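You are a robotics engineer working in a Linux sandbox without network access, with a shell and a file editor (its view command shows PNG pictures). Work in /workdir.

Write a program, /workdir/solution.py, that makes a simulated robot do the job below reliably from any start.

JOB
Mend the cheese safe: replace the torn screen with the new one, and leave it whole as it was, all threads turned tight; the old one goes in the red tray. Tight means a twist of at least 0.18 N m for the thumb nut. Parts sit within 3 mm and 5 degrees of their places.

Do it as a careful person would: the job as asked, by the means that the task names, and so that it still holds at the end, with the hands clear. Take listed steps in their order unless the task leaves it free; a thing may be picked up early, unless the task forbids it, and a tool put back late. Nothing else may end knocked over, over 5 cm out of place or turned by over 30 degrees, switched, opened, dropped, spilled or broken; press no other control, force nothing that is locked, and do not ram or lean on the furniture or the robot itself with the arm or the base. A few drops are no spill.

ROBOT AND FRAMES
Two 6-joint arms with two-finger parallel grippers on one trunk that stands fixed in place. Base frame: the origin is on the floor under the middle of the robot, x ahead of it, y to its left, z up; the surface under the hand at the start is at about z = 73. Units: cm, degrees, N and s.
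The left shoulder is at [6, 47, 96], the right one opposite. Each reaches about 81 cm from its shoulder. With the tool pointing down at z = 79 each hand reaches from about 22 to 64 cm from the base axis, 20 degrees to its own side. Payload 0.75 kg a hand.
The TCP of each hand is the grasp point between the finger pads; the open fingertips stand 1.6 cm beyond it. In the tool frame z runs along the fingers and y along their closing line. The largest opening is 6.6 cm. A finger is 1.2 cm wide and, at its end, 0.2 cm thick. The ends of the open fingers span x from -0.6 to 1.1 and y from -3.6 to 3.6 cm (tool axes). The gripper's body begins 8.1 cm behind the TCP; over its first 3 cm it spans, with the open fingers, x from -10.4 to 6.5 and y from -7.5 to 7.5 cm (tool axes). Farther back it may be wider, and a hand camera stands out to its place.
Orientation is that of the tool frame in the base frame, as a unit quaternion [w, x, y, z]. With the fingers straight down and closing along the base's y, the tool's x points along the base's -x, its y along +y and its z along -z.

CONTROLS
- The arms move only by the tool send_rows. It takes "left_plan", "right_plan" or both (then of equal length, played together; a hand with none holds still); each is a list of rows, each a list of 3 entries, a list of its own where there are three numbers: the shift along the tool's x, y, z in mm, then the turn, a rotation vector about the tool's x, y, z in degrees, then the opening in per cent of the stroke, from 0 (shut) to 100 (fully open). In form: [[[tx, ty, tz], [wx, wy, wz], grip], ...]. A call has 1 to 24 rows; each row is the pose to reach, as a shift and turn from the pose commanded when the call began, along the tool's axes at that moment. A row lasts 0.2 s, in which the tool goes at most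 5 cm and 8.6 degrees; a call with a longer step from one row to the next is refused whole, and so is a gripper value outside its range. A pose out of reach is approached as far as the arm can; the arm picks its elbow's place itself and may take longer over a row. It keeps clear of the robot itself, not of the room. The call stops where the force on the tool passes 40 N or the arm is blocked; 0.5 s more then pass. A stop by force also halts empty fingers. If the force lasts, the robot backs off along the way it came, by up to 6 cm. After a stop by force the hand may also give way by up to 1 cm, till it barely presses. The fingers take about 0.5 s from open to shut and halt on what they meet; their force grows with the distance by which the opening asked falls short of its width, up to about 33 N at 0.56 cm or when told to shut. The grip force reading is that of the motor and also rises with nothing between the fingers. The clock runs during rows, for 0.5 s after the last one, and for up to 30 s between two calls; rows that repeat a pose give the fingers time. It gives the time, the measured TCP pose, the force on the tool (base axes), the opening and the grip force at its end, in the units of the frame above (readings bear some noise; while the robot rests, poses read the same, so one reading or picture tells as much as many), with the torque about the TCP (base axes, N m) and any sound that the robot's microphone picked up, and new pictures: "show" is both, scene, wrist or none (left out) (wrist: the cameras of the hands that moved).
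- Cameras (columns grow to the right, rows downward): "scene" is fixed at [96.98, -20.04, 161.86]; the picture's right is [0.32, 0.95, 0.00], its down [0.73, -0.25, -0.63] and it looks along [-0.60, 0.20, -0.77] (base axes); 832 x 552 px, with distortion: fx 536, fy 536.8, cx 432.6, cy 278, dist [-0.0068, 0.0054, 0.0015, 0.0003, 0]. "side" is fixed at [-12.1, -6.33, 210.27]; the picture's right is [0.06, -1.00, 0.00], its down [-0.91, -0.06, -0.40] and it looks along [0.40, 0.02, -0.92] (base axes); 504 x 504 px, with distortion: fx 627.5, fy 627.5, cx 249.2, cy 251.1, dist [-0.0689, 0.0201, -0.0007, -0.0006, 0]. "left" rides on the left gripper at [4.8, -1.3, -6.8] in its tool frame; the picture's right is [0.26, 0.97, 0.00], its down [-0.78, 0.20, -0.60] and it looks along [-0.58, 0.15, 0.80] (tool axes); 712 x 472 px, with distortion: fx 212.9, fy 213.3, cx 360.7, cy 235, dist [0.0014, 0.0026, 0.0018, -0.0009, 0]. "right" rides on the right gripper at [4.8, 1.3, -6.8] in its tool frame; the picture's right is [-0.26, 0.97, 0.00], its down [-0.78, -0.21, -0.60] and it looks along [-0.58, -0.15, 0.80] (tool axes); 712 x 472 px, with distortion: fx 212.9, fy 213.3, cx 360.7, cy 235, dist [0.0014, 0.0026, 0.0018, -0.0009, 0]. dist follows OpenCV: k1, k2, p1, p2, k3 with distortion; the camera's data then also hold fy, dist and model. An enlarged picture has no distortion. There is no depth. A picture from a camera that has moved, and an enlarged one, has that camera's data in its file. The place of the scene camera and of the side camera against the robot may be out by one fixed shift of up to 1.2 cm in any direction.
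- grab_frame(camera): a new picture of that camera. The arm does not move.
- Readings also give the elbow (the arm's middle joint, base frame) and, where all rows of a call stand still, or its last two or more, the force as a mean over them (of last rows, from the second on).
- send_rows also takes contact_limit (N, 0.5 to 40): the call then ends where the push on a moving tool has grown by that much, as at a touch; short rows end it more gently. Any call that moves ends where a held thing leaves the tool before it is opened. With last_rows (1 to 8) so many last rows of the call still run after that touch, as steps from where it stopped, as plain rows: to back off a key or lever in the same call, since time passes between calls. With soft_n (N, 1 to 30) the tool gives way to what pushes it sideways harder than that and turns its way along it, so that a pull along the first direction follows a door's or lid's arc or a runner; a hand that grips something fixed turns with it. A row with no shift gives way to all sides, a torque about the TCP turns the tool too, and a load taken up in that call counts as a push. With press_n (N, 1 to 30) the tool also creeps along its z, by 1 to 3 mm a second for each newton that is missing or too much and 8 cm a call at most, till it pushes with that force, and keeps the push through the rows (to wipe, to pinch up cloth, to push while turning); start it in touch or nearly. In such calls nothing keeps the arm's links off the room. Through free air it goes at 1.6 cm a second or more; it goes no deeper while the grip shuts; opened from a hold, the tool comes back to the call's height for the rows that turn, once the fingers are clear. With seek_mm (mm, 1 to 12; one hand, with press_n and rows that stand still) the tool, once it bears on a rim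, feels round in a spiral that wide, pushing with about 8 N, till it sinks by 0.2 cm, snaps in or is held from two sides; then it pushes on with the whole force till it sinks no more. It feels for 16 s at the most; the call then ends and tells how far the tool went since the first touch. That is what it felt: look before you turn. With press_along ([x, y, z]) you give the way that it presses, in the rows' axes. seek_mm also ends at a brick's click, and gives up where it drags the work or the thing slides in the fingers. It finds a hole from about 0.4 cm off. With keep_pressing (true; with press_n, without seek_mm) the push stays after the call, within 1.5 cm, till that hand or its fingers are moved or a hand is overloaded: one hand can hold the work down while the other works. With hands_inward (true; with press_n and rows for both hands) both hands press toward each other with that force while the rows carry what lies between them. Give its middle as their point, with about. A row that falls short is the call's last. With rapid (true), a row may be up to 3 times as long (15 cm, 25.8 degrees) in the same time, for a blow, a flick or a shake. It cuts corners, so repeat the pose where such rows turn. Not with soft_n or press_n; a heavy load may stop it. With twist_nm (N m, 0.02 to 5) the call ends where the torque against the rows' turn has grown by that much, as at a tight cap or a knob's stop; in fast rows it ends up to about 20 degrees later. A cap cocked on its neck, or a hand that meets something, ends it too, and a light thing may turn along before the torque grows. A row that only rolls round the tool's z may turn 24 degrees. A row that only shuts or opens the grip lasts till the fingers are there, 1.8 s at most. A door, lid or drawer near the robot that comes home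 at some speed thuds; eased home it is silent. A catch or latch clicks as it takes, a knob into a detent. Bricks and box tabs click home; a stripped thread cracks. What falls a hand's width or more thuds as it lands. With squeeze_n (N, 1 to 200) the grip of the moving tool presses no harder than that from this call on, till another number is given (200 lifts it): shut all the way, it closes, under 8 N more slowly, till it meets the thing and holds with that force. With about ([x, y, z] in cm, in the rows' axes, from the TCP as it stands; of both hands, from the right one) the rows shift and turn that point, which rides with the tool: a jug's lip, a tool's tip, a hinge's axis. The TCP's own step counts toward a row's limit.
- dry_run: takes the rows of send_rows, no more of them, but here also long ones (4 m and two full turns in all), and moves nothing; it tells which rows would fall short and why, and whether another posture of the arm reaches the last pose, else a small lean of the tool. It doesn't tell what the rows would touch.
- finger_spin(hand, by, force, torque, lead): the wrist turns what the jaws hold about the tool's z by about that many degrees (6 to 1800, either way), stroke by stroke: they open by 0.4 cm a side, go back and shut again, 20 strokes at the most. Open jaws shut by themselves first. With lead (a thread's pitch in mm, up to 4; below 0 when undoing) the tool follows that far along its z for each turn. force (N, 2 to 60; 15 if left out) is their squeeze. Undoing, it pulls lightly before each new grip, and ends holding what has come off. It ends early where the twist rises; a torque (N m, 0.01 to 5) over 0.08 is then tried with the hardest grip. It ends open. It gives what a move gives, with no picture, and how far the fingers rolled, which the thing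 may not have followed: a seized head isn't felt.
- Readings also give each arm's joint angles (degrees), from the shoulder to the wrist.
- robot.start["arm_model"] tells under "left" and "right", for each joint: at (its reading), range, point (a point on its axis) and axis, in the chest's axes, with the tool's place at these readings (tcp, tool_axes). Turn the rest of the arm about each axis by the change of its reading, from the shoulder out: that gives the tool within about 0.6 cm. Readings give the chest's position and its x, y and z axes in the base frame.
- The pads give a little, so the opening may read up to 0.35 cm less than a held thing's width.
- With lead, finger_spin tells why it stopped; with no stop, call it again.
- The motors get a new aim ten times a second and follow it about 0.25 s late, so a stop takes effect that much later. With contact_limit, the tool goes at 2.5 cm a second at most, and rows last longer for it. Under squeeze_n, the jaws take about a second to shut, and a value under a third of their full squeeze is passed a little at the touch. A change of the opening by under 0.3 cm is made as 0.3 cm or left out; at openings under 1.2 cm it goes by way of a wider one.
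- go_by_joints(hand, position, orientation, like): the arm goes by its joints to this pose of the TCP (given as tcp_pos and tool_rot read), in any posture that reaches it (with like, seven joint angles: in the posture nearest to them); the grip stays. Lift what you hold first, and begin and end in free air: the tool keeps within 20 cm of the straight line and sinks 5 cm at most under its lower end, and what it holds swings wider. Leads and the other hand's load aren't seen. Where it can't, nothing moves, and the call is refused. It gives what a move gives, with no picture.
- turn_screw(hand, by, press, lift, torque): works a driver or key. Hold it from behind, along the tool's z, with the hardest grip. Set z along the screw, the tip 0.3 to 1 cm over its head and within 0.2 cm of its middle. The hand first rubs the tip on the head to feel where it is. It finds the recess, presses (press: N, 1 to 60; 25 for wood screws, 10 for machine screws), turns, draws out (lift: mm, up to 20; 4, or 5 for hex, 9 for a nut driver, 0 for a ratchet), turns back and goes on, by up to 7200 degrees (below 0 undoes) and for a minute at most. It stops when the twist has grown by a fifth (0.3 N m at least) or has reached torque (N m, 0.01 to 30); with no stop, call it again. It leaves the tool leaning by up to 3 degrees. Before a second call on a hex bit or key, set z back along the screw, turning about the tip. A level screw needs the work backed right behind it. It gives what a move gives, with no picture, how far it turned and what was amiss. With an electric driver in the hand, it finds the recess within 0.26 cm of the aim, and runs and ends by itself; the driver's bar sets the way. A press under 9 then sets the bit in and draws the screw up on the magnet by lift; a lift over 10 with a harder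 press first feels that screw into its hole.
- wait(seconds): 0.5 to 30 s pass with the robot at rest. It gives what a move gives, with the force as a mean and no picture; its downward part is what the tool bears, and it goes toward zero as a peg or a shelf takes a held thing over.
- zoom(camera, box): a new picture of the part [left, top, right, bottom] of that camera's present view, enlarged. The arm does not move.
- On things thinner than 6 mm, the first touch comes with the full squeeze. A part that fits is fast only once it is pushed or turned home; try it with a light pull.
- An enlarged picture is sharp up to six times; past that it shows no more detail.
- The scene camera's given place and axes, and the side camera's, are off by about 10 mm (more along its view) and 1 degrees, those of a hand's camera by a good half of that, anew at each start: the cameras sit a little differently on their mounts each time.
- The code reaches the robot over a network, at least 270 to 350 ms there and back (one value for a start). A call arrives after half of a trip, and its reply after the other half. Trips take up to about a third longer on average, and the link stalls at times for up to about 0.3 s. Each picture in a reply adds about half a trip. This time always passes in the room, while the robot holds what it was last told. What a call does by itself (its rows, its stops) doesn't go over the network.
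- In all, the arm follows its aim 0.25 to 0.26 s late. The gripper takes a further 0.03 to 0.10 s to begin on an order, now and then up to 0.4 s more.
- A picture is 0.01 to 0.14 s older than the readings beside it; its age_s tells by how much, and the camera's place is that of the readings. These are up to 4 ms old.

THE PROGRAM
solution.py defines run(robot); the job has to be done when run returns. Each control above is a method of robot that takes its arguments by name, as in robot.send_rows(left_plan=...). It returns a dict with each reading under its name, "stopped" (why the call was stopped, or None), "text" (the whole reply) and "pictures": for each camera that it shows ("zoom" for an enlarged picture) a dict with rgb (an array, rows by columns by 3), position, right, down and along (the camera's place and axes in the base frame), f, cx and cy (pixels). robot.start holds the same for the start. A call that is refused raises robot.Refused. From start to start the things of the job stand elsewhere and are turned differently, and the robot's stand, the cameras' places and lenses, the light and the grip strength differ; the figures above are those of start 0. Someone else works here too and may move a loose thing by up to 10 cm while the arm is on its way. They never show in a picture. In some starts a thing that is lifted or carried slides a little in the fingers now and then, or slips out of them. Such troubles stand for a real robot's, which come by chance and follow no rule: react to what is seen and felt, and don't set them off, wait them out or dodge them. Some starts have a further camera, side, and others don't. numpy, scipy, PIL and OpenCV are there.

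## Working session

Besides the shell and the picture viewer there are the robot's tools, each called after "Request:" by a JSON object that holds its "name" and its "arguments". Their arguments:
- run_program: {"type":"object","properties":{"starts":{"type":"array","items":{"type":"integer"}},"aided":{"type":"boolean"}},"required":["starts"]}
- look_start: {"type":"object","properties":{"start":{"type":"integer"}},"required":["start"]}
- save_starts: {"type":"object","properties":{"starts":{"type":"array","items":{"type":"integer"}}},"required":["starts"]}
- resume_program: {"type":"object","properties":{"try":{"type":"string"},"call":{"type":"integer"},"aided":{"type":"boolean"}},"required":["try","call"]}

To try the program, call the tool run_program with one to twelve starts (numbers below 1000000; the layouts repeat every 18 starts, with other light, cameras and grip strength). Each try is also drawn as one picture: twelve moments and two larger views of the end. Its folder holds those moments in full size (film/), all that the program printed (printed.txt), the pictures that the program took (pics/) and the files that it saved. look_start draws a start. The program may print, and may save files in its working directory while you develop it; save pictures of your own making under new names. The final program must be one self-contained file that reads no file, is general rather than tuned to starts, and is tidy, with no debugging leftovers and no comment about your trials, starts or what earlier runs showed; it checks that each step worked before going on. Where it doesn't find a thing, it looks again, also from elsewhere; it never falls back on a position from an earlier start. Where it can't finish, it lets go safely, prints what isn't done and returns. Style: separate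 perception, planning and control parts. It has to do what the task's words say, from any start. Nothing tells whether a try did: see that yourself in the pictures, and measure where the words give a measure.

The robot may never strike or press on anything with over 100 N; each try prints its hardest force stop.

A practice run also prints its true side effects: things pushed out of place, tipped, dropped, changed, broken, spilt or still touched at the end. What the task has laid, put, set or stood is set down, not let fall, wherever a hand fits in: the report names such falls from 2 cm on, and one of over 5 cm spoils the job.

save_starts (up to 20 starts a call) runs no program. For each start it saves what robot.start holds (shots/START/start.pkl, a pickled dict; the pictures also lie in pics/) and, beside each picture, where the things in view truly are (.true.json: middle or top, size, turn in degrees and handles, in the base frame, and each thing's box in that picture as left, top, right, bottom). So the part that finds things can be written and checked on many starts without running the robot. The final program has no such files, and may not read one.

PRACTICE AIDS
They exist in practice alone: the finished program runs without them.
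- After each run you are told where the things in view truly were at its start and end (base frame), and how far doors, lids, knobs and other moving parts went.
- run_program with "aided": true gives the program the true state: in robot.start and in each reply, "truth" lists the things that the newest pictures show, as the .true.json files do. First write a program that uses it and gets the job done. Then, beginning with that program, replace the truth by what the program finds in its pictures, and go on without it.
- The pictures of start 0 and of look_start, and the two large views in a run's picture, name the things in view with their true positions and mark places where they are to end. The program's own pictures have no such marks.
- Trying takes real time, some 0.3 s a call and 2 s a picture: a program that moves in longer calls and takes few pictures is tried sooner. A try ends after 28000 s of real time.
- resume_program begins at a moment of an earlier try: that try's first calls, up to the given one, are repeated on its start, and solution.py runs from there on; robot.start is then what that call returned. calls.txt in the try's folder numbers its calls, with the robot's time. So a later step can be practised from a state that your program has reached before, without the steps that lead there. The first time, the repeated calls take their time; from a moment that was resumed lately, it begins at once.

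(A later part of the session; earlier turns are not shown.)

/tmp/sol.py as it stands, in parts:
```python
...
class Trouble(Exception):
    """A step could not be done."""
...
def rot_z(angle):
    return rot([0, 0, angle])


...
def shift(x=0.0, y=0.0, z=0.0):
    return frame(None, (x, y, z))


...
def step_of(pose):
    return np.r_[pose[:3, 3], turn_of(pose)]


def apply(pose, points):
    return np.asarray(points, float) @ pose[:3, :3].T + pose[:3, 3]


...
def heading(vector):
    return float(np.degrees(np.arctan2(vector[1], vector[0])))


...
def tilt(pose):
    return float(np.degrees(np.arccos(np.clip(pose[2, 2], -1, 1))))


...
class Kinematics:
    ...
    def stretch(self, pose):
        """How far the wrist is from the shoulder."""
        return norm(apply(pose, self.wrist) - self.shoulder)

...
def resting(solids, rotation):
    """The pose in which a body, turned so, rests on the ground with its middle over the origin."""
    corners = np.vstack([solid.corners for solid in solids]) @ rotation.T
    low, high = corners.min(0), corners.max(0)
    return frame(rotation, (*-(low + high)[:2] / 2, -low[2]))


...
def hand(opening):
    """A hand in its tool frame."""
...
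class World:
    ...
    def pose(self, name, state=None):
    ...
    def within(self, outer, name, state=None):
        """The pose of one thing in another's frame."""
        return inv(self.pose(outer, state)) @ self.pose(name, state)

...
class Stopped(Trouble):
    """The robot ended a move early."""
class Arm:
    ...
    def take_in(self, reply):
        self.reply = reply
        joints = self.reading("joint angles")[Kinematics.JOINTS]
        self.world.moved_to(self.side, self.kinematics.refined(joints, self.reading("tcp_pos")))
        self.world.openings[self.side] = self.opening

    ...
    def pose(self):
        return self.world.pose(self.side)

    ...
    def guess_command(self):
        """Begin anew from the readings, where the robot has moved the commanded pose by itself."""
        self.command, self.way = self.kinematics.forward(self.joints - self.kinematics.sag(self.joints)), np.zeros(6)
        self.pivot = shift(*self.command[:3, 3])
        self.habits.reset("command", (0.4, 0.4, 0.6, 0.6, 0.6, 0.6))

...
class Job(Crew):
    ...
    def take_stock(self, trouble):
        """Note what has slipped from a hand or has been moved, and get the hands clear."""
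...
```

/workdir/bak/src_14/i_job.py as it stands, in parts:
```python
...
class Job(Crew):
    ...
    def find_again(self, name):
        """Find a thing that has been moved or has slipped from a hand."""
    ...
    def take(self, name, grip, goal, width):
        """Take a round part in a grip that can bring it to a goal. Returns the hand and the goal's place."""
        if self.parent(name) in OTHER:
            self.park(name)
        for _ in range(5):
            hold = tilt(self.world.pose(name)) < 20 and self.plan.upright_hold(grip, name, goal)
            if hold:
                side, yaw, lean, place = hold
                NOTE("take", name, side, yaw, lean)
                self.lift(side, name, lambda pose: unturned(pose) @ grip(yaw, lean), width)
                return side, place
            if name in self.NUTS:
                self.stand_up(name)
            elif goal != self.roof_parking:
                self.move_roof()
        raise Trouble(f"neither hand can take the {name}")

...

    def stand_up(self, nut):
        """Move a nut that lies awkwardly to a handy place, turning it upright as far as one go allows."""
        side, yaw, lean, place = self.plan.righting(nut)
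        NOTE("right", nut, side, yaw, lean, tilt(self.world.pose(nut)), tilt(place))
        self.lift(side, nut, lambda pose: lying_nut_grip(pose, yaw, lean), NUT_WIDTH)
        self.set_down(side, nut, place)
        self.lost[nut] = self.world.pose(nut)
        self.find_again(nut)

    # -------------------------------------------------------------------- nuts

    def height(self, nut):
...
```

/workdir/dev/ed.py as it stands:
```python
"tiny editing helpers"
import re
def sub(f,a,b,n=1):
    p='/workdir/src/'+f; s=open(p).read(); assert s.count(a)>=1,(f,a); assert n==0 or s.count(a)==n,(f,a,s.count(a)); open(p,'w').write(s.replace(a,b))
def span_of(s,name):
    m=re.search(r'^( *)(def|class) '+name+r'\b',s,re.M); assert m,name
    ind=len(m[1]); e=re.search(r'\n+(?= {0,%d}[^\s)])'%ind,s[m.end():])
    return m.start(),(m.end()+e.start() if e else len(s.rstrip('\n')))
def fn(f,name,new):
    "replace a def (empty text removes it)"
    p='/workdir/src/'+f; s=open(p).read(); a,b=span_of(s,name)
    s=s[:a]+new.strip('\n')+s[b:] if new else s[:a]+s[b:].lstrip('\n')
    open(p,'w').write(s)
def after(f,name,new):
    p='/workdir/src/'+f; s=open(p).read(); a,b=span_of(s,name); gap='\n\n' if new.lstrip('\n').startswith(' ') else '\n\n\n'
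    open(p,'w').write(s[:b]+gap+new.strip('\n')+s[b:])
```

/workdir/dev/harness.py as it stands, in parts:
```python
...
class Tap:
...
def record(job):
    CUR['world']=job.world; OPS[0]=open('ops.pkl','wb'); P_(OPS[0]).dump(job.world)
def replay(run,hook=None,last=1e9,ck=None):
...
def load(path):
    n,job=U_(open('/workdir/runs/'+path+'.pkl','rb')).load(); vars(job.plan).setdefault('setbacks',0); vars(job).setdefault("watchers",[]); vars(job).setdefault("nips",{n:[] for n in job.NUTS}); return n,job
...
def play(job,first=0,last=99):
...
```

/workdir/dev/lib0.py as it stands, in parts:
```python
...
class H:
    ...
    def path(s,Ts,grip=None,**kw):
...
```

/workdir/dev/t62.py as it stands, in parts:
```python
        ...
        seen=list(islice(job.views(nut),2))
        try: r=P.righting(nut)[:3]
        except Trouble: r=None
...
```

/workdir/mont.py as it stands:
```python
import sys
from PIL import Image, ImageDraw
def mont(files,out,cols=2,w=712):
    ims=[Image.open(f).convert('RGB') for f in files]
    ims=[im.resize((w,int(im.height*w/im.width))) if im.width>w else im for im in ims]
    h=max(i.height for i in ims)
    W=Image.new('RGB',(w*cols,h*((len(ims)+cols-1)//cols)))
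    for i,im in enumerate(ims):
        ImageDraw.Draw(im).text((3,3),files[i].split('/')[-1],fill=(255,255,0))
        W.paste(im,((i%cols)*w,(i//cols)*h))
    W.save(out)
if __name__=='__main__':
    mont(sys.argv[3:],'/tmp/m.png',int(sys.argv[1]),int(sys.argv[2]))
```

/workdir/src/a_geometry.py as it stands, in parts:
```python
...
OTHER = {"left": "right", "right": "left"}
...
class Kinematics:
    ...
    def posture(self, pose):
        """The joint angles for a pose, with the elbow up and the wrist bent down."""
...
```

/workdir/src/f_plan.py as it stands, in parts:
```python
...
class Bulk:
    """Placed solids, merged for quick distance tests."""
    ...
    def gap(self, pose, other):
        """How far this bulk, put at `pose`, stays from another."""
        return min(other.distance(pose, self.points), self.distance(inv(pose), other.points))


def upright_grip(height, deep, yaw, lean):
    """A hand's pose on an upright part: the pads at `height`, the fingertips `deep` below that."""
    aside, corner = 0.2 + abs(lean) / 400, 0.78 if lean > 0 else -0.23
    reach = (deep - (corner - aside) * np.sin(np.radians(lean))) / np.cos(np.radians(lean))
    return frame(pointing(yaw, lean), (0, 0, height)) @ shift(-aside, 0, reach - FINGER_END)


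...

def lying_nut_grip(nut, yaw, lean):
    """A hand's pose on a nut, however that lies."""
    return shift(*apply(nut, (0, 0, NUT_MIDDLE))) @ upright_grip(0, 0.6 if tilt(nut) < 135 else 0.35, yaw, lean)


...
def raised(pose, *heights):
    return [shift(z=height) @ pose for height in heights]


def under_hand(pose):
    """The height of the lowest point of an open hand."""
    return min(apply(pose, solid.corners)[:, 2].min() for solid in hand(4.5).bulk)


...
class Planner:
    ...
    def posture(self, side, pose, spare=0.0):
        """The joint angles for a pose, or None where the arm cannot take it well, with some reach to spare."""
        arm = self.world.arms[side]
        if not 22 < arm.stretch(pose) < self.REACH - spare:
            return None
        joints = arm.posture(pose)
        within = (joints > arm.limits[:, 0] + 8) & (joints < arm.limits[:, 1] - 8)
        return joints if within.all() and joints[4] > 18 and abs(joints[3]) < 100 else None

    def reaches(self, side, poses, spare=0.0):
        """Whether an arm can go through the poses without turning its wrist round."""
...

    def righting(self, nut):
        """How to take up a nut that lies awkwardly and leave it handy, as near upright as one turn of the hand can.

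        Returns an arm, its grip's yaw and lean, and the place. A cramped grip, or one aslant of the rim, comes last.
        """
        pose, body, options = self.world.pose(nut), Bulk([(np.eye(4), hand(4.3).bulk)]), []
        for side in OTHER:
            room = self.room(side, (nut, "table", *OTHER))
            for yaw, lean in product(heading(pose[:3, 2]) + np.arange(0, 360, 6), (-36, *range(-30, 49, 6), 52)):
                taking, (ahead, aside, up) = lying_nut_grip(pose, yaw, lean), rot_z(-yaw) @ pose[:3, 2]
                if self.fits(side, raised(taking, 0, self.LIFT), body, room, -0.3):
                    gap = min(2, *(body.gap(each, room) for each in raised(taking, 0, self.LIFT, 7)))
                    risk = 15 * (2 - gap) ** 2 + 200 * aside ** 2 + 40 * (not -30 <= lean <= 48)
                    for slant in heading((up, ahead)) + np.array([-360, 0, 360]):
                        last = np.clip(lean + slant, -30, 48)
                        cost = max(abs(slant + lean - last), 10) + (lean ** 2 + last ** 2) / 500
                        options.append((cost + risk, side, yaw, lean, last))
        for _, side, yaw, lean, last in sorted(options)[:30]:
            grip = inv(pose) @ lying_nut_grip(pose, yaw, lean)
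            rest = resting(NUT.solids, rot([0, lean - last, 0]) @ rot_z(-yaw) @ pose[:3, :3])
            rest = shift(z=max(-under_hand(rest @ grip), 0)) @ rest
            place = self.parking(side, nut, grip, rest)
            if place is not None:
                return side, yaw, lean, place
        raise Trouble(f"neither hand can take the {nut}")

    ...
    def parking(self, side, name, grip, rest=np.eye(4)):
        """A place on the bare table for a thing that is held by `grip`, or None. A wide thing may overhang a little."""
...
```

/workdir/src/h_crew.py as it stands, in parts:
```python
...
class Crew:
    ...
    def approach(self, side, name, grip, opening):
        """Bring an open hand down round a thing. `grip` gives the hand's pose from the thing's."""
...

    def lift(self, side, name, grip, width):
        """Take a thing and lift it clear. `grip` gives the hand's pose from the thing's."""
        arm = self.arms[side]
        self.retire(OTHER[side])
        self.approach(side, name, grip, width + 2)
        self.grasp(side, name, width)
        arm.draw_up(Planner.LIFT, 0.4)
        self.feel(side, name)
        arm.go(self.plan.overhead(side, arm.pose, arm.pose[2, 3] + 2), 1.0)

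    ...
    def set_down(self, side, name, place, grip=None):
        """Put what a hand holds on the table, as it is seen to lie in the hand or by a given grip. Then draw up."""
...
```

```bash
cd /workdir && sed -n 1,138p src/g_control.py
```

```text
# ======================================================================== control

class Stopped(Trouble):
    """The robot ended a move early."""


class Arm:
    """Takes one hand to true poses, making up for its joints' offsets, sag and friction.

    A joint comes to rest at its aim, plus its sag, less what it sticks. The sag, the sticking and the pose that
    the robot takes as commanded are only roughly known, and are learnt from every move through free air.
    """
    STICK = np.array([0.2, 0.7, 0.48, 0.11, 0.1, 0.26])
    SAG_DOUBT = np.full(6, 0.22)

    def __init__(self, robot, world, side):
        self.robot, self.world, self.side, self.kinematics = robot, world, side, world.arms[side]
        self.habits, self.grip, self.loaded, self.partner = Belief(), 100.0, False, None
        self.habits.reset("sag", self.SAG_DOUBT)
        self.habits.reset("stick", 0.2 * self.STICK)
        self.take_in(robot.start)
        self.guess_command()

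    def take_in(self, reply):
        self.reply = reply
        joints = self.reading("joint angles")[Kinematics.JOINTS]
        self.world.moved_to(self.side, self.kinematics.refined(joints, self.reading("tcp_pos")))
        self.world.openings[self.side] = self.opening

    def reading(self, name):
        return np.array(self.reply[f"{self.side}_{name}"])

    @property
    def pose(self):
        return self.world.pose(self.side)

    @property
    def joints(self):
        return self.world.joints[self.side]

    @property
    def opening(self):
        return float(self.reading("opening"))

    @property
    def empty(self):
        return self.opening < 0.15

    @property
    def twist(self):
        """The torque that the wrist's last joint bears, with its friction."""
        return -float(self.reading("wrist_torque") @ self.pose[:3, 2])

    @property
    def stick(self):
        return self.STICK + self.habits.of("stick")

    def guess_command(self):
        """Begin anew from the readings, where the robot has moved the commanded pose by itself."""
        self.command, self.way = self.kinematics.forward(self.joints - self.kinematics.sag(self.joints)), np.zeros(6)
        self.pivot = shift(*self.command[:3, 3])
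        self.habits.reset("command", (0.4, 0.4, 0.6, 0.6, 0.6, 0.6))

    def learn(self, travel):
        keep = np.full(6, np.exp(-abs(travel).max() / 12))
        self.habits.fade("sag", keep, self.SAG_DOUBT)
        self.habits.fade("stick", keep ** 0.25, 0.2 * self.STICK)
        self.habits.loosen("command", np.full(6, 0.015))
        tool, jacobian = self.kinematics.jacobian(self.joints)
        levers = np.eye(6)
        levers[:3, 3:] = np.radians(np.cross(np.eye(3), tool[:3, 3] - self.pivot[:3, 3])).T
        sag = self.kinematics.sag(self.joints) + self.habits.of("sag")
        miss = self.joints - (self.kinematics.inverse(self.command) + sag - self.way * self.stick)
        noise = np.where((abs(travel) > 0.03) & (abs(self.way) > 0.9), 0.18, 0.1 + 3 * self.STICK)
        self.habits.measure(np.hstack([np.eye(6), -np.diag(self.way), np.linalg.solve(jacobian, levers)]), miss, noise)
        self.command = self.pivot @ nudge(self.habits.of("command")) @ inv(self.pivot) @ self.command
        self.habits.mean[self.habits.slots["command"]] = 0

    def send(self, commands, grips=None, free=True, **options):
        """Play commanded poses as rows. `free` tells that the hand touches nothing fixed."""
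        grips, before = [self.grip] * len(commands) if grips is None else grips, self.joints
        for first in range(0, len(commands), 24):
            batch = list(zip(commands, grips))[first:first + 24]
            steps = [step_of(inv(self.command) @ command) for command, _ in batch]
            rows = [[(10 * step[:3]).tolist(), step[3:].tolist(), float(grip)] for step, (_, grip) in zip(steps, batch)]
            try:
                self.take_in(self.robot.send_rows(**{self.side + "_plan": rows}, **options))
            except self.robot.Refused as refusal:
                raise Trouble(f"the robot refused a move: {refusal}") from refusal
            self.command, self.grip = batch[-1]
            if self.reply["stopped"]:
                self.partner.take_in(self.reply)
                for arm in (self, self.partner):
                    arm.guess_command()
                raise Stopped(f"the {self.side} arm {self.reply['stopped']}")
            if self.loaded and self.empty:
                raise Stopped(f"the {self.side} hand has lost what it held")
        if free and abs(self.joints - before).max() > 0.1:
            self.learn(self.joints - before)

    def joints_for(self, pose):
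        """The readings that the joints give when the hand truly is at `pose`."""
        return self.kinematics.inverse(pose) - self.world.offsets(self.side)

    def rows_to(self, last, command, widest=8.4):
        step = step_of(inv(last) @ command)
        count = int(max(norm(step[:3]) / 4.8, norm(step[3:]) / widest)) + 1
        return [blend(last, command, (row + 1) / count) for row in range(count)]

    def commands_for(self, poses, widest=8.4):
        """The commands that take the hand through true poses, each joint led by what it sticks."""
        commands, joints = [self.command], self.joints
        for pose in poses:
            ahead = self.joints_for(pose)
            if not self.kinematics.manages(pose, ahead):
                raise Trouble(f"the {self.side} arm cannot take the pose that is needed")
            self.way, joints = np.clip(self.way + 8 * (ahead - joints), -1, 1), ahead
            sag = self.kinematics.sag(ahead) + self.habits.of("sag") * np.exp(-abs(ahead - self.joints).max() / 12)
            commands += self.rows_to(commands[-1], self.kinematics.forward(ahead - sag + self.way * self.stick), widest)
        return commands[1:]

    def follow(self, poses, **options):
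        """Go through poses, easing into the last one."""
        before = poses[-2] if len(poses) > 1 else self.pose
        if norm(step_of(inv(before) @ poses[-1]) / (1, 1, 1, 3, 3, 3)) > 0.8:
            poses = poses[:-1] + [blend(before, poses[-1], share) for share in (0.55, 0.88, 1)]
        self.send(self.commands_for(poses), **options)

    def go(self, pose, pace=2.0, **options):
        """A straight move, at `pace` cm a row at the most."""
        start = self.pose
        step = step_of(inv(start) @ pose)
        count = int(max(norm(step[:3]) / pace, norm(step[3:]) / 6.8)) + 1
        self.follow([blend(start, pose, (row + 1) / count) for row in range(count)], **options)

    def rise(self, height, pace=2.0, **options):
        self.go(shift(z=height) @ self.pose, pace, **options)
```

```bash
cd /workdir && cat >> dev/harness.py <<'E'
def after_stop(robot,run,ckn,call,side,last=99):
    "go on from a call that was stopped because a held thing left the hand"
    SAVE[0]=False; W=replay(run,last=call,ck=str(ckn)); SAVE[0]=True
    r=Tap(robot); job=load(f'{run}/ck_{ckn}')[1]; r.n=call; job.robot=r; job.world=job.plan.world=W
    for s,a in job.arms.items():
        a.robot,a.world,a.kinematics=r,W,W.arms[s]; a.take_in(robot.start); a.guess_command(); a.loaded=s==side; a.grip=0. if s==side else a.opening/WIDEST*100
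    record(job); job.take_stock(Stopped('slip')); return play(job,ckn,last)
E
cat > solution.py <<'E'
import sys; sys.path.insert(0,'/workdir/dev')
from harness import *
def run(robot):
    after_stop(robot,'041_start230',9,477,'right')
E
```

```text
(no output)
```

Request:
{"name": "resume_program", "arguments": {"try": "041_start230", "call": 477, "aided": true}}

```text
start 230: the program ran to its end; ended at 1180 s after 19 calls; force stops 0; side effects: none; picture: runs/042_start230/film.png
truly, at the start (base frame, cm): cheese safe middle [39.7, 8.4, 81.8], turned -36.0 degrees; new screen middle [28.3, 30.8, 80.4], turned -37.0 degrees; fly screen middle [45.6, 4.0, 81.6], turned 54.0 degrees; fly screen middle [44.0, 14.3, 81.6], turned -36.0 degrees; fly screen middle [33.7, 12.7, 81.6], turned 54.0 degrees; safe roof middle [39.7, 8.4, 90.2], turned -36.0 degrees; thumb nut middle [28.8, 6.7, 90.0], turned -36.0 degrees; thumb nut middle [50.5, 10.1, 90.0], turned -36.0 degrees; torn screen middle [35.3, 2.4, 81.6], turned -36.0 degrees; scrap tray top [64.8, -14.4, 73.4], turned -43.0 degrees; screen holder middle [28.3, 30.8, 74.5], turned -37.0 degrees; red tray middle [64.8, -14.4, 74.2], turned -43.0 degrees
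truly, at the end (base frame, cm): cheese safe middle [39.9, 9.0, 81.8], turned -37.0 degrees; new screen middle [35.4, 3.0, 81.6], turned -37.0 degrees; fly screen middle [45.8, 4.5, 81.6], turned 53.0 degrees; fly screen middle [44.3, 14.9, 81.6], turned -37.0 degrees; fly screen middle [33.9, 13.4, 81.6], turned 53.0 degrees; safe roof middle [39.9, 8.8, 90.2], turned -37.0 degrees; thumb nut middle [50.6, 3.7, 74.0], turned -109.0 degrees; thumb nut middle [49.8, 49.2, 73.8], turned 153.0 degrees; torn screen middle [65.5, -13.3, 73.7], turned 47.0 degrees; scrap tray top [64.9, -14.3, 73.4], turned -42.0 degrees; red tray middle [64.9, -14.3, 74.2], turned -42.0 degrees; screen holder middle [28.4, 30.8, 74.5], turned -37.0 degrees
FAILED 9 screw the second nut back on Trouble('neither hand can take the second nut')
```

```bash
cd /workdir && grep -v "see " runs/042_start230/log.txt | cut -c1-200 | head -12; ls runs/042_start230/dbg*; python mont.py 2 712 $(ls runs/042_start230/dbg* | tail -2); cat > /tmp/t.py <<'E'
import sys,os; sys.path.insert(0,'/workdir/dev'); os.chdir('/tmp/ov')
from harness import *
n,job=load('041_start230/ck_9'); W,P=job.world,job.plan; nut='second nut'
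SAVE[0]=False; W=job.world=P.world=replay('042_start230'); pose=W.pose(nut); print(step_of(W.within('safe',nut)),tilt(pose),heading(pose[:3,2]))
body=Bulk([(np.eye(4),hand(4.3).bulk)]); out=[]
for side in OTHER:
    room=P.room(side,(nut,'table',*OTHER))
    for yaw,lean in product(range(0,360,4),range(-36,58,2)):
        t=lying_nut_grip(pose,yaw,lean)
        if P.reaches(side,[t],-1.5): out.append((round(body.gap(t,room),1),side,yaw,lean,round(W.arms[side].stretch(t),1),round(body.gap(shift(z=3.6)@t,room),1),round(under_hand(t)-73,1)))
for o in sorted(out)[::-1][:12]: print(o)
E
python /tmp/t.py
```

```text
== 9 screw the second nut back on n478 t1118.8 real 1
ck 9 478
n491 t1164.8 found second nut table [50.46  3.16 73.4  -0.17 37.33 -1.42] 37.33
n491 t1164.8 SETBACK Trouble('neither hand can take the second nut')
n492 t1173.0 SETBACK Trouble('neither hand can take the second nut')
n493 t1174.8 SETBACK Trouble('neither hand can take the second nut')
n494 t1176.5 SETBACK Trouble('neither hand can take the second nut')
n495 t1178.3 SETBACK Trouble('neither hand can take the second nut')
Traceback (most recent call last):
  File "/workdir/dev/harness.py", line 110, in play
    try: job.attempt(step,*args) if hasattr(job,'attempt') else step(*args)
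         ~~~~~~~~~~~^^^^^^^^^^^^
runs/042_start230/dbg_0480_right.jpg
runs/042_start230/dbg_0488_right.jpg
runs/042_start230/dbg_0491_right.jpg
[  2.12 -11.21   0.35  17.02  34.77 -52.17] 37.32612862763246 -0.48359440627423644
(-1.9, 'right', 76, 56, np.float64(53.6), -1.6, np.float64(0.7))
(-2.0, 'right', 76, 54, np.float64(53.9), -1.7, np.float64(0.7))
(-2.1, 'right', 76, 52, np.float64(54.1), -1.8, np.float64(0.7))
(-2.2, 'right', 76, 50, np.float64(54.4), -1.9, np.float64(0.7))
(-2.3, 'right', 76, 48, np.float64(54.7), -1.8, np.float64(0.7))
(-2.4, 'right', 72, 56, np.float64(53.0), -2.2, np.float64(0.7))
(-2.5, 'right', 76, 46, np.float64(55.1), -1.9, np.float64(0.7))
(-2.5, 'right', 72, 54, np.float64(53.2), -2.3, np.float64(0.7))
(-2.6, 'right', 76, 44, np.float64(55.4), -2.0, np.float64(0.7))
(-2.6, 'right', 72, 52, np.float64(53.5), -2.1, np.float64(0.7))
(-2.7, 'right', 72, 50, np.float64(53.8), -2.2, np.float64(0.7))
(-2.8, 'right', 72, 48, np.float64(54.1), -2.3, np.float64(0.7))
```

View /tmp/m.png

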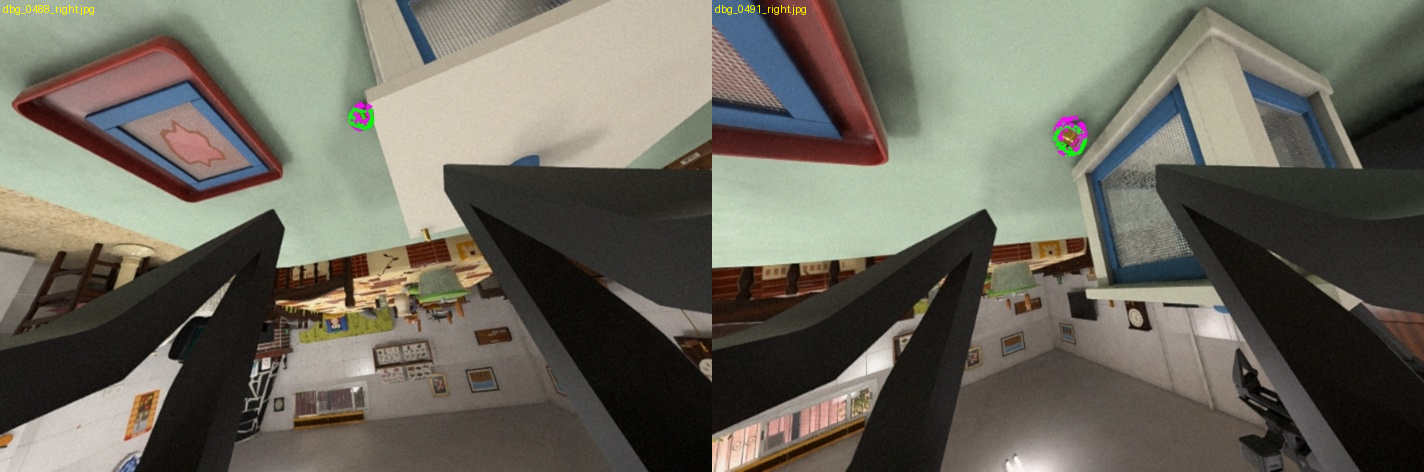

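```bash
cd /workdir && grep -n "class Kinematics" -A95 src/a_geometry.py | cut -d- -f2- ; cat >> /tmp/t.py <<'E'
a=W.arms['right']; print(a.limits); room=P.room('right',(nut,'table',*OTHER))
for yaw in (76,84,92,100,108):
    for lean in (30,42,48):
        t=lying_nut_grip(pose,yaw,lean); print(yaw,lean,round(a.stretch(t),1),a.posture(t).round(),round(body.gap(t,room),1))
E
python /tmp/t.py | tail -21
```

```text
109:class Kinematics:
    """One arm's six joints, from the robot's own description."""
    JOINTS = [0, 1, 3, 4, 5, 6]
    FULL_STRETCH = 61.0
    GIVE = np.array([0, 0.023, 0.019, 0.05, 0.04, 0.5])

    def __init__(self, start, side):
        model = start["arm_model"][side]
        chest = frame(squared_up(start["chest axes"]), start["chest position"])
        self.home = np.array(model["at"])[self.JOINTS]
        self.limits = np.array(model["range"])[self.JOINTS]
        self.points = apply(chest, np.array(model["point"])[self.JOINTS])
        axes = np.array(model["axis"])[self.JOINTS] @ chest[:3, :3].T
        self.axes = axes / norm(axes, axis=1)[:, None]
        self.tool = chest @ frame(squared_up(model["tool_axes"]), model["tcp"])
        self.shoulder = self.points[1]
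        self.wrist = apply(inv(self.tool), self.points[4])

    def chain(self, joints):
        links = [np.eye(4)]
        for axis, point, angle in zip(self.axes, self.points, joints - self.home):
            turn = rot(axis * angle)
            links.append(links[-1] @ frame(turn, point - turn @ point))
        return links

    def forward(self, joints):
        return self.chain(joints)[-1] @ self.tool

    def jacobian(self, joints):
        links = self.chain(joints)
        tool = links[-1] @ self.tool
        axes = np.array([link[:3, :3] @ axis for link, axis in zip(links, self.axes)])
        points = np.array([apply(link, point) for link, point in zip(links, self.points)])
        return tool, np.vstack([np.radians(np.cross(axes, tool[:3, 3] - points)).T, axes.T])

    def posture(self, pose):
        """The joint angles for a pose, with the elbow up and the wrist bent down."""
        axes, wrist = self.axes, apply(pose, self.wrist) - self.shoulder
        upper, lower = self.points[2] - self.shoulder, self.points[4] - self.points[2]
        bend = (wrist @ wrist - upper @ upper - lower @ lower) / (2 * norm(upper) * norm(lower))
        turns = np.zeros(6)
        turns[0] = angle_about(axes[0], upper + lower, wrist)
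        turns[2] = np.degrees(np.arccos(np.clip(bend, -1, 0.998))) - angle_about(axes[2], upper, lower)
        turns[1] = angle_about(axes[1], upper + rot(axes[2] * turns[2]) @ lower, rot(-axes[0] * turns[0]) @ wrist)
        rest = (inv(self.chain(self.home + turns)[-1]) @ pose @ inv(self.tool))[:3, :3]
        along = rest @ axes[5]
        turns[4] = np.degrees(np.arccos(np.clip(axes[3] @ along, -1, 1))) - angle_about(axes[4], axes[3], axes[5])
        turns[3] = angle_about(axes[3], rot(axes[4] * turns[4]) @ axes[5], along)
        turns[5] = turn_of(rot(-axes[4] * turns[4]) @ rot(-axes[3] * turns[3]) @ rest) @ axes[5]
        return wrap(self.home + turns)

    def inverse(self, pose):
        """The posture, made exact."""
        joints = self.posture(pose)
        tool, jacobian = self.jacobian(joints)
        error = np.r_[pose[:3, 3] - tool[:3, 3], turn_of(pose @ inv(tool))]
        return joints + np.clip(np.linalg.solve(jacobian, error), -0.5, 0.5)

    def refined(self, joints, position):
        """Coarse joint readings, corrected by the finer reading of the tool's position."""
        tool, jacobian = self.jacobian(joints)
        return joints + np.linalg.pinv(jacobian[:3]) @ (position - tool[:3, 3])

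    def stretch(self, pose):
        """How far the wrist is from the shoulder."""
        return norm(apply(pose, self.wrist) - self.shoulder)

    def manages(self, pose, joints):
        """Whether a pose, with its posture, is within reach and keeps the wrist from turning over."""
        within = (joints > self.limits[:, 0] + 1) & (joints < self.limits[:, 1] - 1)
        return within.all() and joints[4] > 8 and abs(joints[3]) < 125 and self.stretch(pose) < self.FULL_STRETCH

    def sag(self, joints):
        """How far the soft joints give under the arm's own weight."""
        tool, jacobian = self.jacobian(joints)
        weight = tool[:3, :3] @ [-1.5, 0, -12]
        levers = -np.degrees(jacobian[2]) - np.cross(jacobian[3:].T, weight)[:, 2]
        return self.GIVE * levers


[[-175.  175.]
 [-104.   70.]
 [   2.  178.]
 [-175.  175.]
 [-105.  126.]
 [-175.  175.]]
76 30 58.6 [ 43.  67.  41.  21.  48. -44.] -3.6
76 42 55.8 [ 41.  62.  57.  45.  33. -67.] -2.7
76 48 54.7 [ 40.  61.  62.  62.  29. -85.] -2.3
84 30 59.5 [ 42.  71.  33.  24.  55. -52.] -3.0
84 42 57.0 [ 40.  65.  51.  45.  41. -73.] -1.9
84 48 56.1 [ 39.  64.  56.  59.  38. -86.] -1.4
92 30 60.5 [ 41.  79.  16.  25.  67. -57.] -2.3
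92 42 58.5 [ 38.  70.  41.  44.  51. -77.] -0.9
92 48 57.8 [ 37.  69.  46.  55.  48. -87.] -0.3
100 30 61.7 [ 40.  80.  15.  27.  71. -65.] -2.1
100 42 60.2 [ 37.  78.  25.  42.  63. -78.] -0.9
100 48 59.6 [ 36.  76.  32.  51.  59. -86.] -0.1
108 30 63.0 [ 40.  80.  15.  29.  75. -73.] -2.1
108 42 61.9 [ 37.  82.  15.  42.  72. -81.] -0.8
108 48 61.6 [ 35.  84.  15.  48.  71. -85.] -0.0
```

```bash
cd /workdir && cat > /tmp/e1.py <<'E'
import sys; sys.path.insert(0,'/workdir/dev')
from ed import *
fn('f_plan.py','lying_nut_grip','''def lying_nut_grip(nut, yaw, lean, offset=0.0):
    """A hand's pose on a nut, however that lies. With an offset, one finger draws the nut in as the hand shuts."""
    deep = 0.6 if tilt(nut) < 135 else 0.35
    return shift(*apply(nut, (0, 0, NUT_MIDDLE))) @ upright_grip(0, deep, yaw, lean) @ shift(y=offset)
''')
fn('f_plan.py','righting','''    def lying_holds(self, side, nut):
        """The yaws, leans and offsets in which a hand can take up a nut, each with a measure of its risk."""
        pose, room = self.world.pose(nut), self.room(side, (nut, "table", *OTHER))
        for offset in (0, -1.3, 1.3):
            body = Bulk([(np.eye(4), hand(WIDEST if offset else 4.3).bulk)])
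            for yaw, lean in product(heading(pose[:3, 2]) + np.arange(0, 360, 6), (-36, *range(-30, 49, 6), 52)):
                poses = raised(lying_nut_grip(pose, yaw, lean, offset), 0, self.LIFT, 7)
                if self.reaches(side, poses[:2], -1) and min(body.gap(each, room) for each in poses[:2]) > -0.3:
                    cramped = 2 - min(2, *(body.gap(each, room) for each in poses))
                    strained = not (-30 <= lean <= 48 and self.reaches(side, poses[:2]))
                    aslant = poses[0][:3, 1] @ pose[:3, 2]
                    yield 15 * cramped ** 2 + 40 * strained + 200 * aslant ** 2 + 25 * abs(offset), yaw, lean, offset

    def righting(self, nut):
        """How to take up a nut that lies awkwardly and leave it handy, as near upright as one turn of the hand can.

        Returns an arm, its grip's yaw, lean and offset, and the place.
        """
        pose, options = self.world.pose(nut), []
        for side in OTHER:
            for risk, yaw, lean, offset in self.lying_holds(side, nut):
                for slant in heading((rot_z(-yaw) @ pose[:3, 2])[[2, 0]]) + np.array([-360, 0, 360]):
                    last = np.clip(lean + slant, -30, 48)
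                    cost = max(abs(slant + lean - last), 10) + (lean ** 2 + last ** 2) / 500
                    options.append((cost + risk, side, yaw, lean, offset, last))
        for _, side, yaw, lean, offset, last in sorted(options)[:30]:
            grip = inv(pose) @ lying_nut_grip(pose, yaw, lean)
            rest = resting(NUT.solids, rot([0, lean - last, 0]) @ rot_z(-yaw) @ pose[:3, :3])
            place = self.parking(side, nut, grip, shift(z=max(-under_hand(rest @ grip), 0)) @ rest)
            if place is not None:
                return side, yaw, lean, offset, place
        raise Trouble(f"neither hand can take the {nut}")
''')
sub('f_plan.py','''        within = (joints > arm.limits[:, 0] + 8) & (joints < arm.limits[:, 1] - 8)
''','''        margin = 8 + 5 * min(spare, 0)
        within = (joints > arm.limits[:, 0] + margin) & (joints < arm.limits[:, 1] - margin)
''')
fn('i_job.py','stand_up','''    def stand_up(self, nut):
        """Move a nut that lies awkwardly to a handy place, turning it upright as far as one go allows."""
        (side, yaw, lean, offset, place), lying = self.plan.righting(nut), self.world.pose(nut)
        NOTE("right", nut, side, yaw, lean, offset, tilt(lying), tilt(place))
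        grip = inv(lying) @ lying_nut_grip(lying, yaw, lean)
        width = np.ptp(np.vstack([solid.corners for solid in NUT.solids]) @ grip[:3, 1])
        self.lift(side, nut, lambda pose: lying_nut_grip(pose, yaw, lean, offset), width, WIDEST if offset else None)
        self.set_down(side, nut, place, grip)
        self.lost[nut] = self.world.pose(nut)
        self.find_again(nut)
''')
sub('h_crew.py','def lift(self, side, name, grip, width):','def lift(self, side, name, grip, width, opening=None):')
sub('h_crew.py','self.approach(side, name, grip, width + 2)','self.approach(side, name, grip, opening or width + 2)')
E
python /tmp/e1.py; sed -i 's/P.righting(nut)\[:3\]/P.righting(nut)[:4]/' dev/t62.py; cat >> /tmp/t.py <<'E'
t0=time.time(); print(P.righting(nut)[:4],time.time()-t0, sorted(P.lying_holds('right',nut))[:4])
E
python /tmp/t.py | tail -1; time python dev/t62.py 8 runs/041_start* | tail -22; sed -n '/def open_to/,$p' src/g_control.py
```

```text
108 48 61.6 [ 35.  84.  15.  48.  71. -85.] -0.0
216 d 17.2 [64.  2.] 44 reach [73, 75]  (-99,)
216 d 11.4 [58.  5.] 180 reach [66, 73]  (-4.7, 'left', 300, 24, False, -3.9, ['safe'])
216 d 18.6 [65.  6.] 44 reach [71, 79]  (-4.0, 'left', 330, 42, False, -2.9, ['safe'])
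218 d 11.3 [33.  6.] 180 reach [49, 59]  (-0.9, 'left', 50, 48, False, -0.9, ['safe'])
218 d 15.6 [59. -2.] 44 reach [72, 69]  (-2.6, 'right', 70, 48, False, -2.6, ['safe'])
223 d 34.3 [76. 13.] 180 reach [78, 93]  (-99,)
225 d 11.7 [ 23. -14.] 180 reach [63, 38]  (-0.7, 'right', 280, -30, True, -0.7, ['safe'])
230 d 10.2 [54.  9.] 0 reach [61, 73]  (-1.2, 'left', 260, 54, False, -1.2, ['safe'])
235 d 13.3 [61.  9.] 0 reach [67, 78]  (-4.3, 'left', 290, 42, False, -3.5, ['safe'])
235 d 10.3 [58.  3.] 180 reach [68, 72]  (-5.4, 'left', 340, 54, True, -7.3, ['safe'])
240 d 11.0 [53.  2.] 44 reach [65, 68]  (-2.7, 'right', 80, 54, False, -2.7, ['safe'])
240 d 10.7 [52.  6.] 90 reach [61, 70]  (-3.2, 'left', 260, 54, False, -2.2, ['safe'])
240 d 11.1 [53.  2.] 44 reach [65, 68]  (-2.8, 'right', 80, 54, False, -2.8, ['safe'])
245 d 11.8 [52. -0.] 0 reach [66, 66]  (-1.6, 'right', 90, 54, False, -1.5, ['safe'])
245 d 12.8 [28.  7.] 180 reach [45, 59]  (-1.1, 'left', 130, -12, True, -1.0, ['safe'])
251 d 12.0 [52. 13.] 180 reach [58, 76]  (-0.3, 'left', 270, 48, True, 0.6, ['safe', 'holder'])
251 d 11.5 [31. -2.] 44 reach [55, 51]  (-0.7, 'right', 230, -24, True, -1.1, ['safe'])
[(('far', 2, False), 4), (('far', 2, True), 31), (('near', 0, False), 1), (('near', 2, False), 12), (('near', 2, True), 48)]
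    def open_to(self, opening):
        grip, self.loaded = min(100.0, 100 * opening / WIDEST), False
        if abs(grip - self.grip) > 1:
            self.send([self.command], [grip], free=False)

    def shut(self):
        self.send([self.command] * 3, [0.0] * 3, free=False)

Traceback (most recent call last):
  File "/tmp/t.py", line 16, in <module>
    t0=time.time(); print(P.righting(nut)[:4],time.time()-t0, sorted(P.lying_holds('right',nut))[:4])
                          ~~~~~~~~~~^^^^^
  File "/workdir/src/f_plan.py", line 316, in righting
    raise Trouble(f"neither hand can take the {nut}")
core.Trouble: neither hand can take the second nut

real	5m22.564s
user	5m21.213s
sys	0m0.139s
```

```bash
cd /workdir && cat > /tmp/e1.py <<'E'
import sys; sys.path.insert(0,'/workdir/dev')
from ed import *
fn('f_plan.py','lying_nut_grip','''def lying_nut_grip(nut, yaw, lean):
    """A hand's pose on a nut, however that lies."""
    return shift(*apply(nut, (0, 0, NUT_MIDDLE))) @ upright_grip(0, 0.6 if tilt(nut) < 135 else 0.35, yaw, lean)
''')
fn('f_plan.py','lying_holds','''    def lying_holds(self, side, nut):
        """The yaws and leans in which a hand can take up a nut, each with a measure of its risk."""
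        pose, room = self.world.pose(nut), self.room(side, (nut, "table", *OTHER))
        body = Bulk([(np.eye(4), hand(4.3).bulk)])
        for yaw, lean in product(heading(pose[:3, 2]) + np.arange(0, 360, 6), (-36, *range(-30, 49, 6), 52)):
            poses = raised(lying_nut_grip(pose, yaw, lean), 0, self.LIFT, 7)
            if self.reaches(side, poses[:2], -1) and min(body.gap(each, room) for each in poses[:2]) > -0.3:
                cramped = 2 - min(2, *(body.gap(each, room) for each in poses))
                strained = not (-30 <= lean <= 48 and self.reaches(side, poses[:2]))
                aslant = poses[0][:3, 1] @ pose[:3, 2]
                yield yaw, lean, 15 * cramped ** 2 + 40 * strained + 200 * aslant ** 2
''')
fn('f_plan.py','righting','''    def righting(self, nut):
        """How to take up a nut that lies awkwardly and leave it handy, as near upright as one turn of the hand can.

        Returns an arm, its grip's yaw and lean, and the place.
        """
        pose, options = self.world.pose(nut), []
        for side in OTHER:
            for yaw, lean, risk in self.lying_holds(side, nut):
                ahead, _, up = rot_z(-yaw) @ pose[:3, 2]
                for slant in heading((up, ahead)) + np.array([-360, 0, 360]):
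                    last = np.clip(lean + slant, -30, 48)
                    cost = max(abs(slant + lean - last), 10) + (lean ** 2 + last ** 2) / 500
                    options.append((cost + risk, side, yaw, lean, last))
        for _, side, yaw, lean, last in sorted(options)[:30]:
            grip = inv(pose) @ lying_nut_grip(pose, yaw, lean)
            rest = resting(NUT.solids, rot([0, lean - last, 0]) @ rot_z(-yaw) @ pose[:3, :3])
            place = self.parking(side, nut, grip, shift(z=max(-under_hand(rest @ grip), 0)) @ rest)
            if place is not None:
                return side, yaw, lean, place
        raise Trouble(f"neither hand can take the {nut}")
''')
fn('i_job.py','stand_up','''    def stand_up(self, nut):
        """Move a nut that lies awkwardly to a handy place, turning it upright as far as one go allows."""
        (side, yaw, lean, place), lying = self.plan.righting(nut), self.world.pose(nut)
        NOTE("right", nut, side, yaw, lean, tilt(lying), tilt(place))
        grip = inv(lying) @ lying_nut_grip(lying, yaw, lean)
        width = np.ptp(np.vstack([solid.corners for solid in NUT.solids]) @ grip[:3, 1])
        self.lift(side, nut, lambda pose: lying_nut_grip(pose, yaw, lean), width)
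        self.set_down(side, nut, place, grip)
        self.lost[nut] = self.world.pose(nut)
        self.find_again(nut)
''')
sub('h_crew.py','def lift(self, side, name, grip, width, opening=None):','def lift(self, side, name, grip, width):')
sub('h_crew.py','self.approach(side, name, grip, opening or width + 2)','self.approach(side, name, grip, width + 2)')
E
python /tmp/e1.py; grep -v "     see" runs/041_start225/log.txt | grep -B14 -A3 SETBACK | cut -c1-170 | head -40
```

```text
n471 t1012.4 stroke second nut 0.29 [ 0.22 -0.15  0.  ] 0.14 [  4.7 -13.8  -0.8] 2.48
n474 t1024.5 stroke second nut 0.2 [ 0.27 -0.12  0.  ] 0.13 [ 3.3 -9.  -0.3] 2.5
n477 t1037.3 stroke second nut 0.11 [ 0.34 -0.14  0.  ] 0.17 [  4.5 -13.1  -0.2] 2.5
  !! call 482 send_rows {'stopped': 'stopped in row 10 (left hand): the torque grew by the amount asked; the commanded pose is now the measured one'}
n495 t1067.0 nip second nut -0.02 0.15 [0.17 0.22 0.27 0.26 0.29 0.34 0.27 0.21] 0 0.06
n501 t1075.0 nip second nut -0.02 0.15 [0.23 0.21 0.09] 0 0.02
n508 t1084.5 nip second nut -0.03 0.15 [0.25 0.26 0.24 0.15] 0 0.04
n515 t1093.8 nip second nut -0.01 0.15 [0.28 0.31 0.25 0.2 ] 0 0.04
   believe [safe [33.27 -3.86 73.  ] 11] [first nut [ 47.91 -45.05  73.  ] -45] [second nut [24.06  2.28 89.16] 11] [holder [48.61 26.76 73.  ] 5] [tray [ 35.13 -29.04  7
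   truth [cheese safe [33.7, -3.7, 81.8] -78.0 0] [new screen [26.5, -5.3, 81.6] -78.0 0] [safe roof [33.8, -3.8, 90.2] -78.0 0] [thumb nut [24.6, 2.3, 90.0] 67.0 0] [thu
== 10 screw the first nut back on n523 t1110.5 real 1953
ck 10 523
n523 t1110.5 take first nut right 2.7 0
n536 t1130.7 grasp first nut right 2.5 33.4
n543 t1142.3 SETBACK Trouble('the right arm cannot take the pose that is needed')
n546 t1146.7 park first nut [ 52.59 -20.65  74.45]
n550 t1154.2 SETBACK Trouble('the right arm cannot take the pose that is needed')
n552 t1156.9 park first nut [ 52. -21.  73.]
n560 t1168.0 take first nut right 4.65 0
n568 t1178.9 grasp first nut right 2.5 33.2
```

```bash
cd /workdir && awk '/^n536 /,/^n568 /' runs/041_start225/log.txt | cut -c1-130 | awk '!/ 0\.[0-4][0-9] [0-9]+ \[/' | head -50; ls runs/041_start225/dbg_05[3-5]*; python mont.py 3 530 runs/041_start225/dbg_053[79]* runs/041_start225/dbg_054* runs/041_start225/dbg_055[0-3]*
```

```text
n536 t1130.7 grasp first nut right 2.5 33.4
     see 537 right first nut 0.93 65 [ 0.1   0.05  0.1  -0.06  0.16 -0.04] chi 1.0
     see 540 right first nut 0.84 66 [-0.01 -0.01  0.01 -0.23  0.21 -0.01] chi 0.0
     see 543 right first nut 0.63 48 [-0.   -0.01  0.01  0.04 -0.03 -0.  ] chi 0.0
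     see 543 right first nut 0.63 48 [-0.01 -0.01  0.01  0.13 -0.11 -0.  ] chi 0.0
     see 543 right first nut 0.66 50 [-0.02 -0.01 -0.01 -0.07  0.05 -0.01] chi 0.0
     see 543 right first nut 0.63 47 [-0.01 -0.01  0.04  0.27 -0.25 -0.01] chi 0.1
     see 543 right first nut 0.62 45 [-0.03 -0.02 -0.   -0.2   0.16 -0.01] chi 0.1
     see 543 right first nut 0.61 46 [-0.   -0.    0.06  0.78 -0.7  -0.  ] chi 0.4
     see 543 right first nut 0.55 39 [-0.04 -0.    0.   -0.1   0.08 -0.01] chi 0.3
     see 543 right first nut 0.55 41 [-0.   -0.01  0.08  0.86 -0.78  0.  ] chi 0.6
     see 543 right first nut 0.63 46 [-0.01  0.04  0.03  0.08 -0.08 -0.01] chi 0.6
     see 543 right first nut 0.63 47 [ 0.01  0.02  0.03 -0.09  0.08 -0.01] chi 0.1
     see 543 right first nut 0.67 54 [ 0.01 -0.    0.07 -0.24  0.22 -0.  ] chi 0.2
n543 t1142.3 SETBACK Trouble('the right arm cannot take the pose that is needed')
     see 546 right first nut 0.70 57 [ 0.01  0.01  0.05 -0.37  0.35  0.  ] chi 0.2
n546 t1146.7 park first nut [ 52.59 -20.65  74.45]
     see 548 right first nut 0.65 53 [ 0.    0.01  0.02 -0.38  0.35 -0.01] chi 0.1
     see 550 right first nut 0.64 52 [-0.01  0.01  0.02 -0.32  0.28 -0.01] chi 0.1
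     see 550 right first nut 0.65 53 [-0.02 -0.    0.02 -1.36  1.23 -0.01] chi 0.2
     see 550 right first nut 0.56 44 [ 0.    0.02  0.02 -0.43  0.36  0.  ] chi 0.2
     see 550 right first nut 0.67 53 [-0.01  0.01 -0.01 -0.12  0.11 -0.  ] chi 0.1
     see 550 right first nut 0.54 44 [ 0.01  0.04 -0.02 -0.22  0.18 -0.  ] chi 0.2
     see 550 right first nut 0.68 53 [-0.01  0.02 -0.02 -0.18  0.17 -0.02] chi 0.2
     see 550 right first nut 0.54 45 [ 0.03  0.06 -0.02 -0.65  0.55 -0.01] chi 0.5
     see 550 right first nut 0.68 50 [-0.02  0.03 -0.03  0.06 -0.07 -0.02] chi 0.5
     see 550 right first nut 0.65 44 [-0.05  0.   -0.05  0.03 -0.08 -0.02] chi 0.8
     see 550 right first nut 0.75 56 [-0.08 -0.05 -0.07 -0.41  0.32 -0.01] chi 0.9
     see 550 right first nut 0.97 75 [-0.06 -0.04 -0.08  0.25 -0.22 -0.01] chi 0.6
n550 t1154.2 SETBACK Trouble('the right arm cannot take the pose that is needed')
     see 552 right first nut 0.97 76 [-0.    0.02 -0.02  0.15 -0.12 -0.01] chi 0.1
n552 t1156.9 park first nut [ 52. -21.  73.]
     see 554 right first nut 0.97 76 [-0.01  0.01 -0.    0.12 -0.1  -0.01] chi 0.0
     see 556 right first nut 0.96 72 [-0.    0.02 -0.01  0.18 -0.12 -0.01] chi 0.1
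     see 560 right first nut 0.98 53 [ 0.05  0.09 -0.02 -0.    0.01 -0.  ] chi 0.2
n560 t1168.0 take first nut right 4.65 0
     see 563 right first nut 0.93 26 [ 0.01 -0.05 -0.02 -0.04  0.01  0.  ] chi 0.1
     see 565 right first nut 0.99 70 [ 0.04 -0.04  0.01  0.   -0.01 -0.  ] chi 0.1
     see 567 right first nut 1.00 69 [ 0.01 -0.01  0.05  0.04 -0.03 -0.  ] chi 0.3
n568 t1178.9 grasp first nut right 2.5 33.2
runs/041_start225/dbg_0530_right.jpg
runs/041_start225/dbg_0532_right.jpg
runs/041_start225/dbg_0537_right.jpg
runs/041_start225/dbg_0540_right.jpg
runs/041_start225/dbg_0543_right.jpg
runs/041_start225/dbg_0546_right.jpg
runs/041_start225/dbg_0548_right.jpg
runs/041_start225/dbg_0550_right.jpg
runs/041_start225/dbg_0552_right.jpg
runs/041_start225/dbg_0554_right.jpg
runs/041_start225/dbg_0556_right.jpg
```

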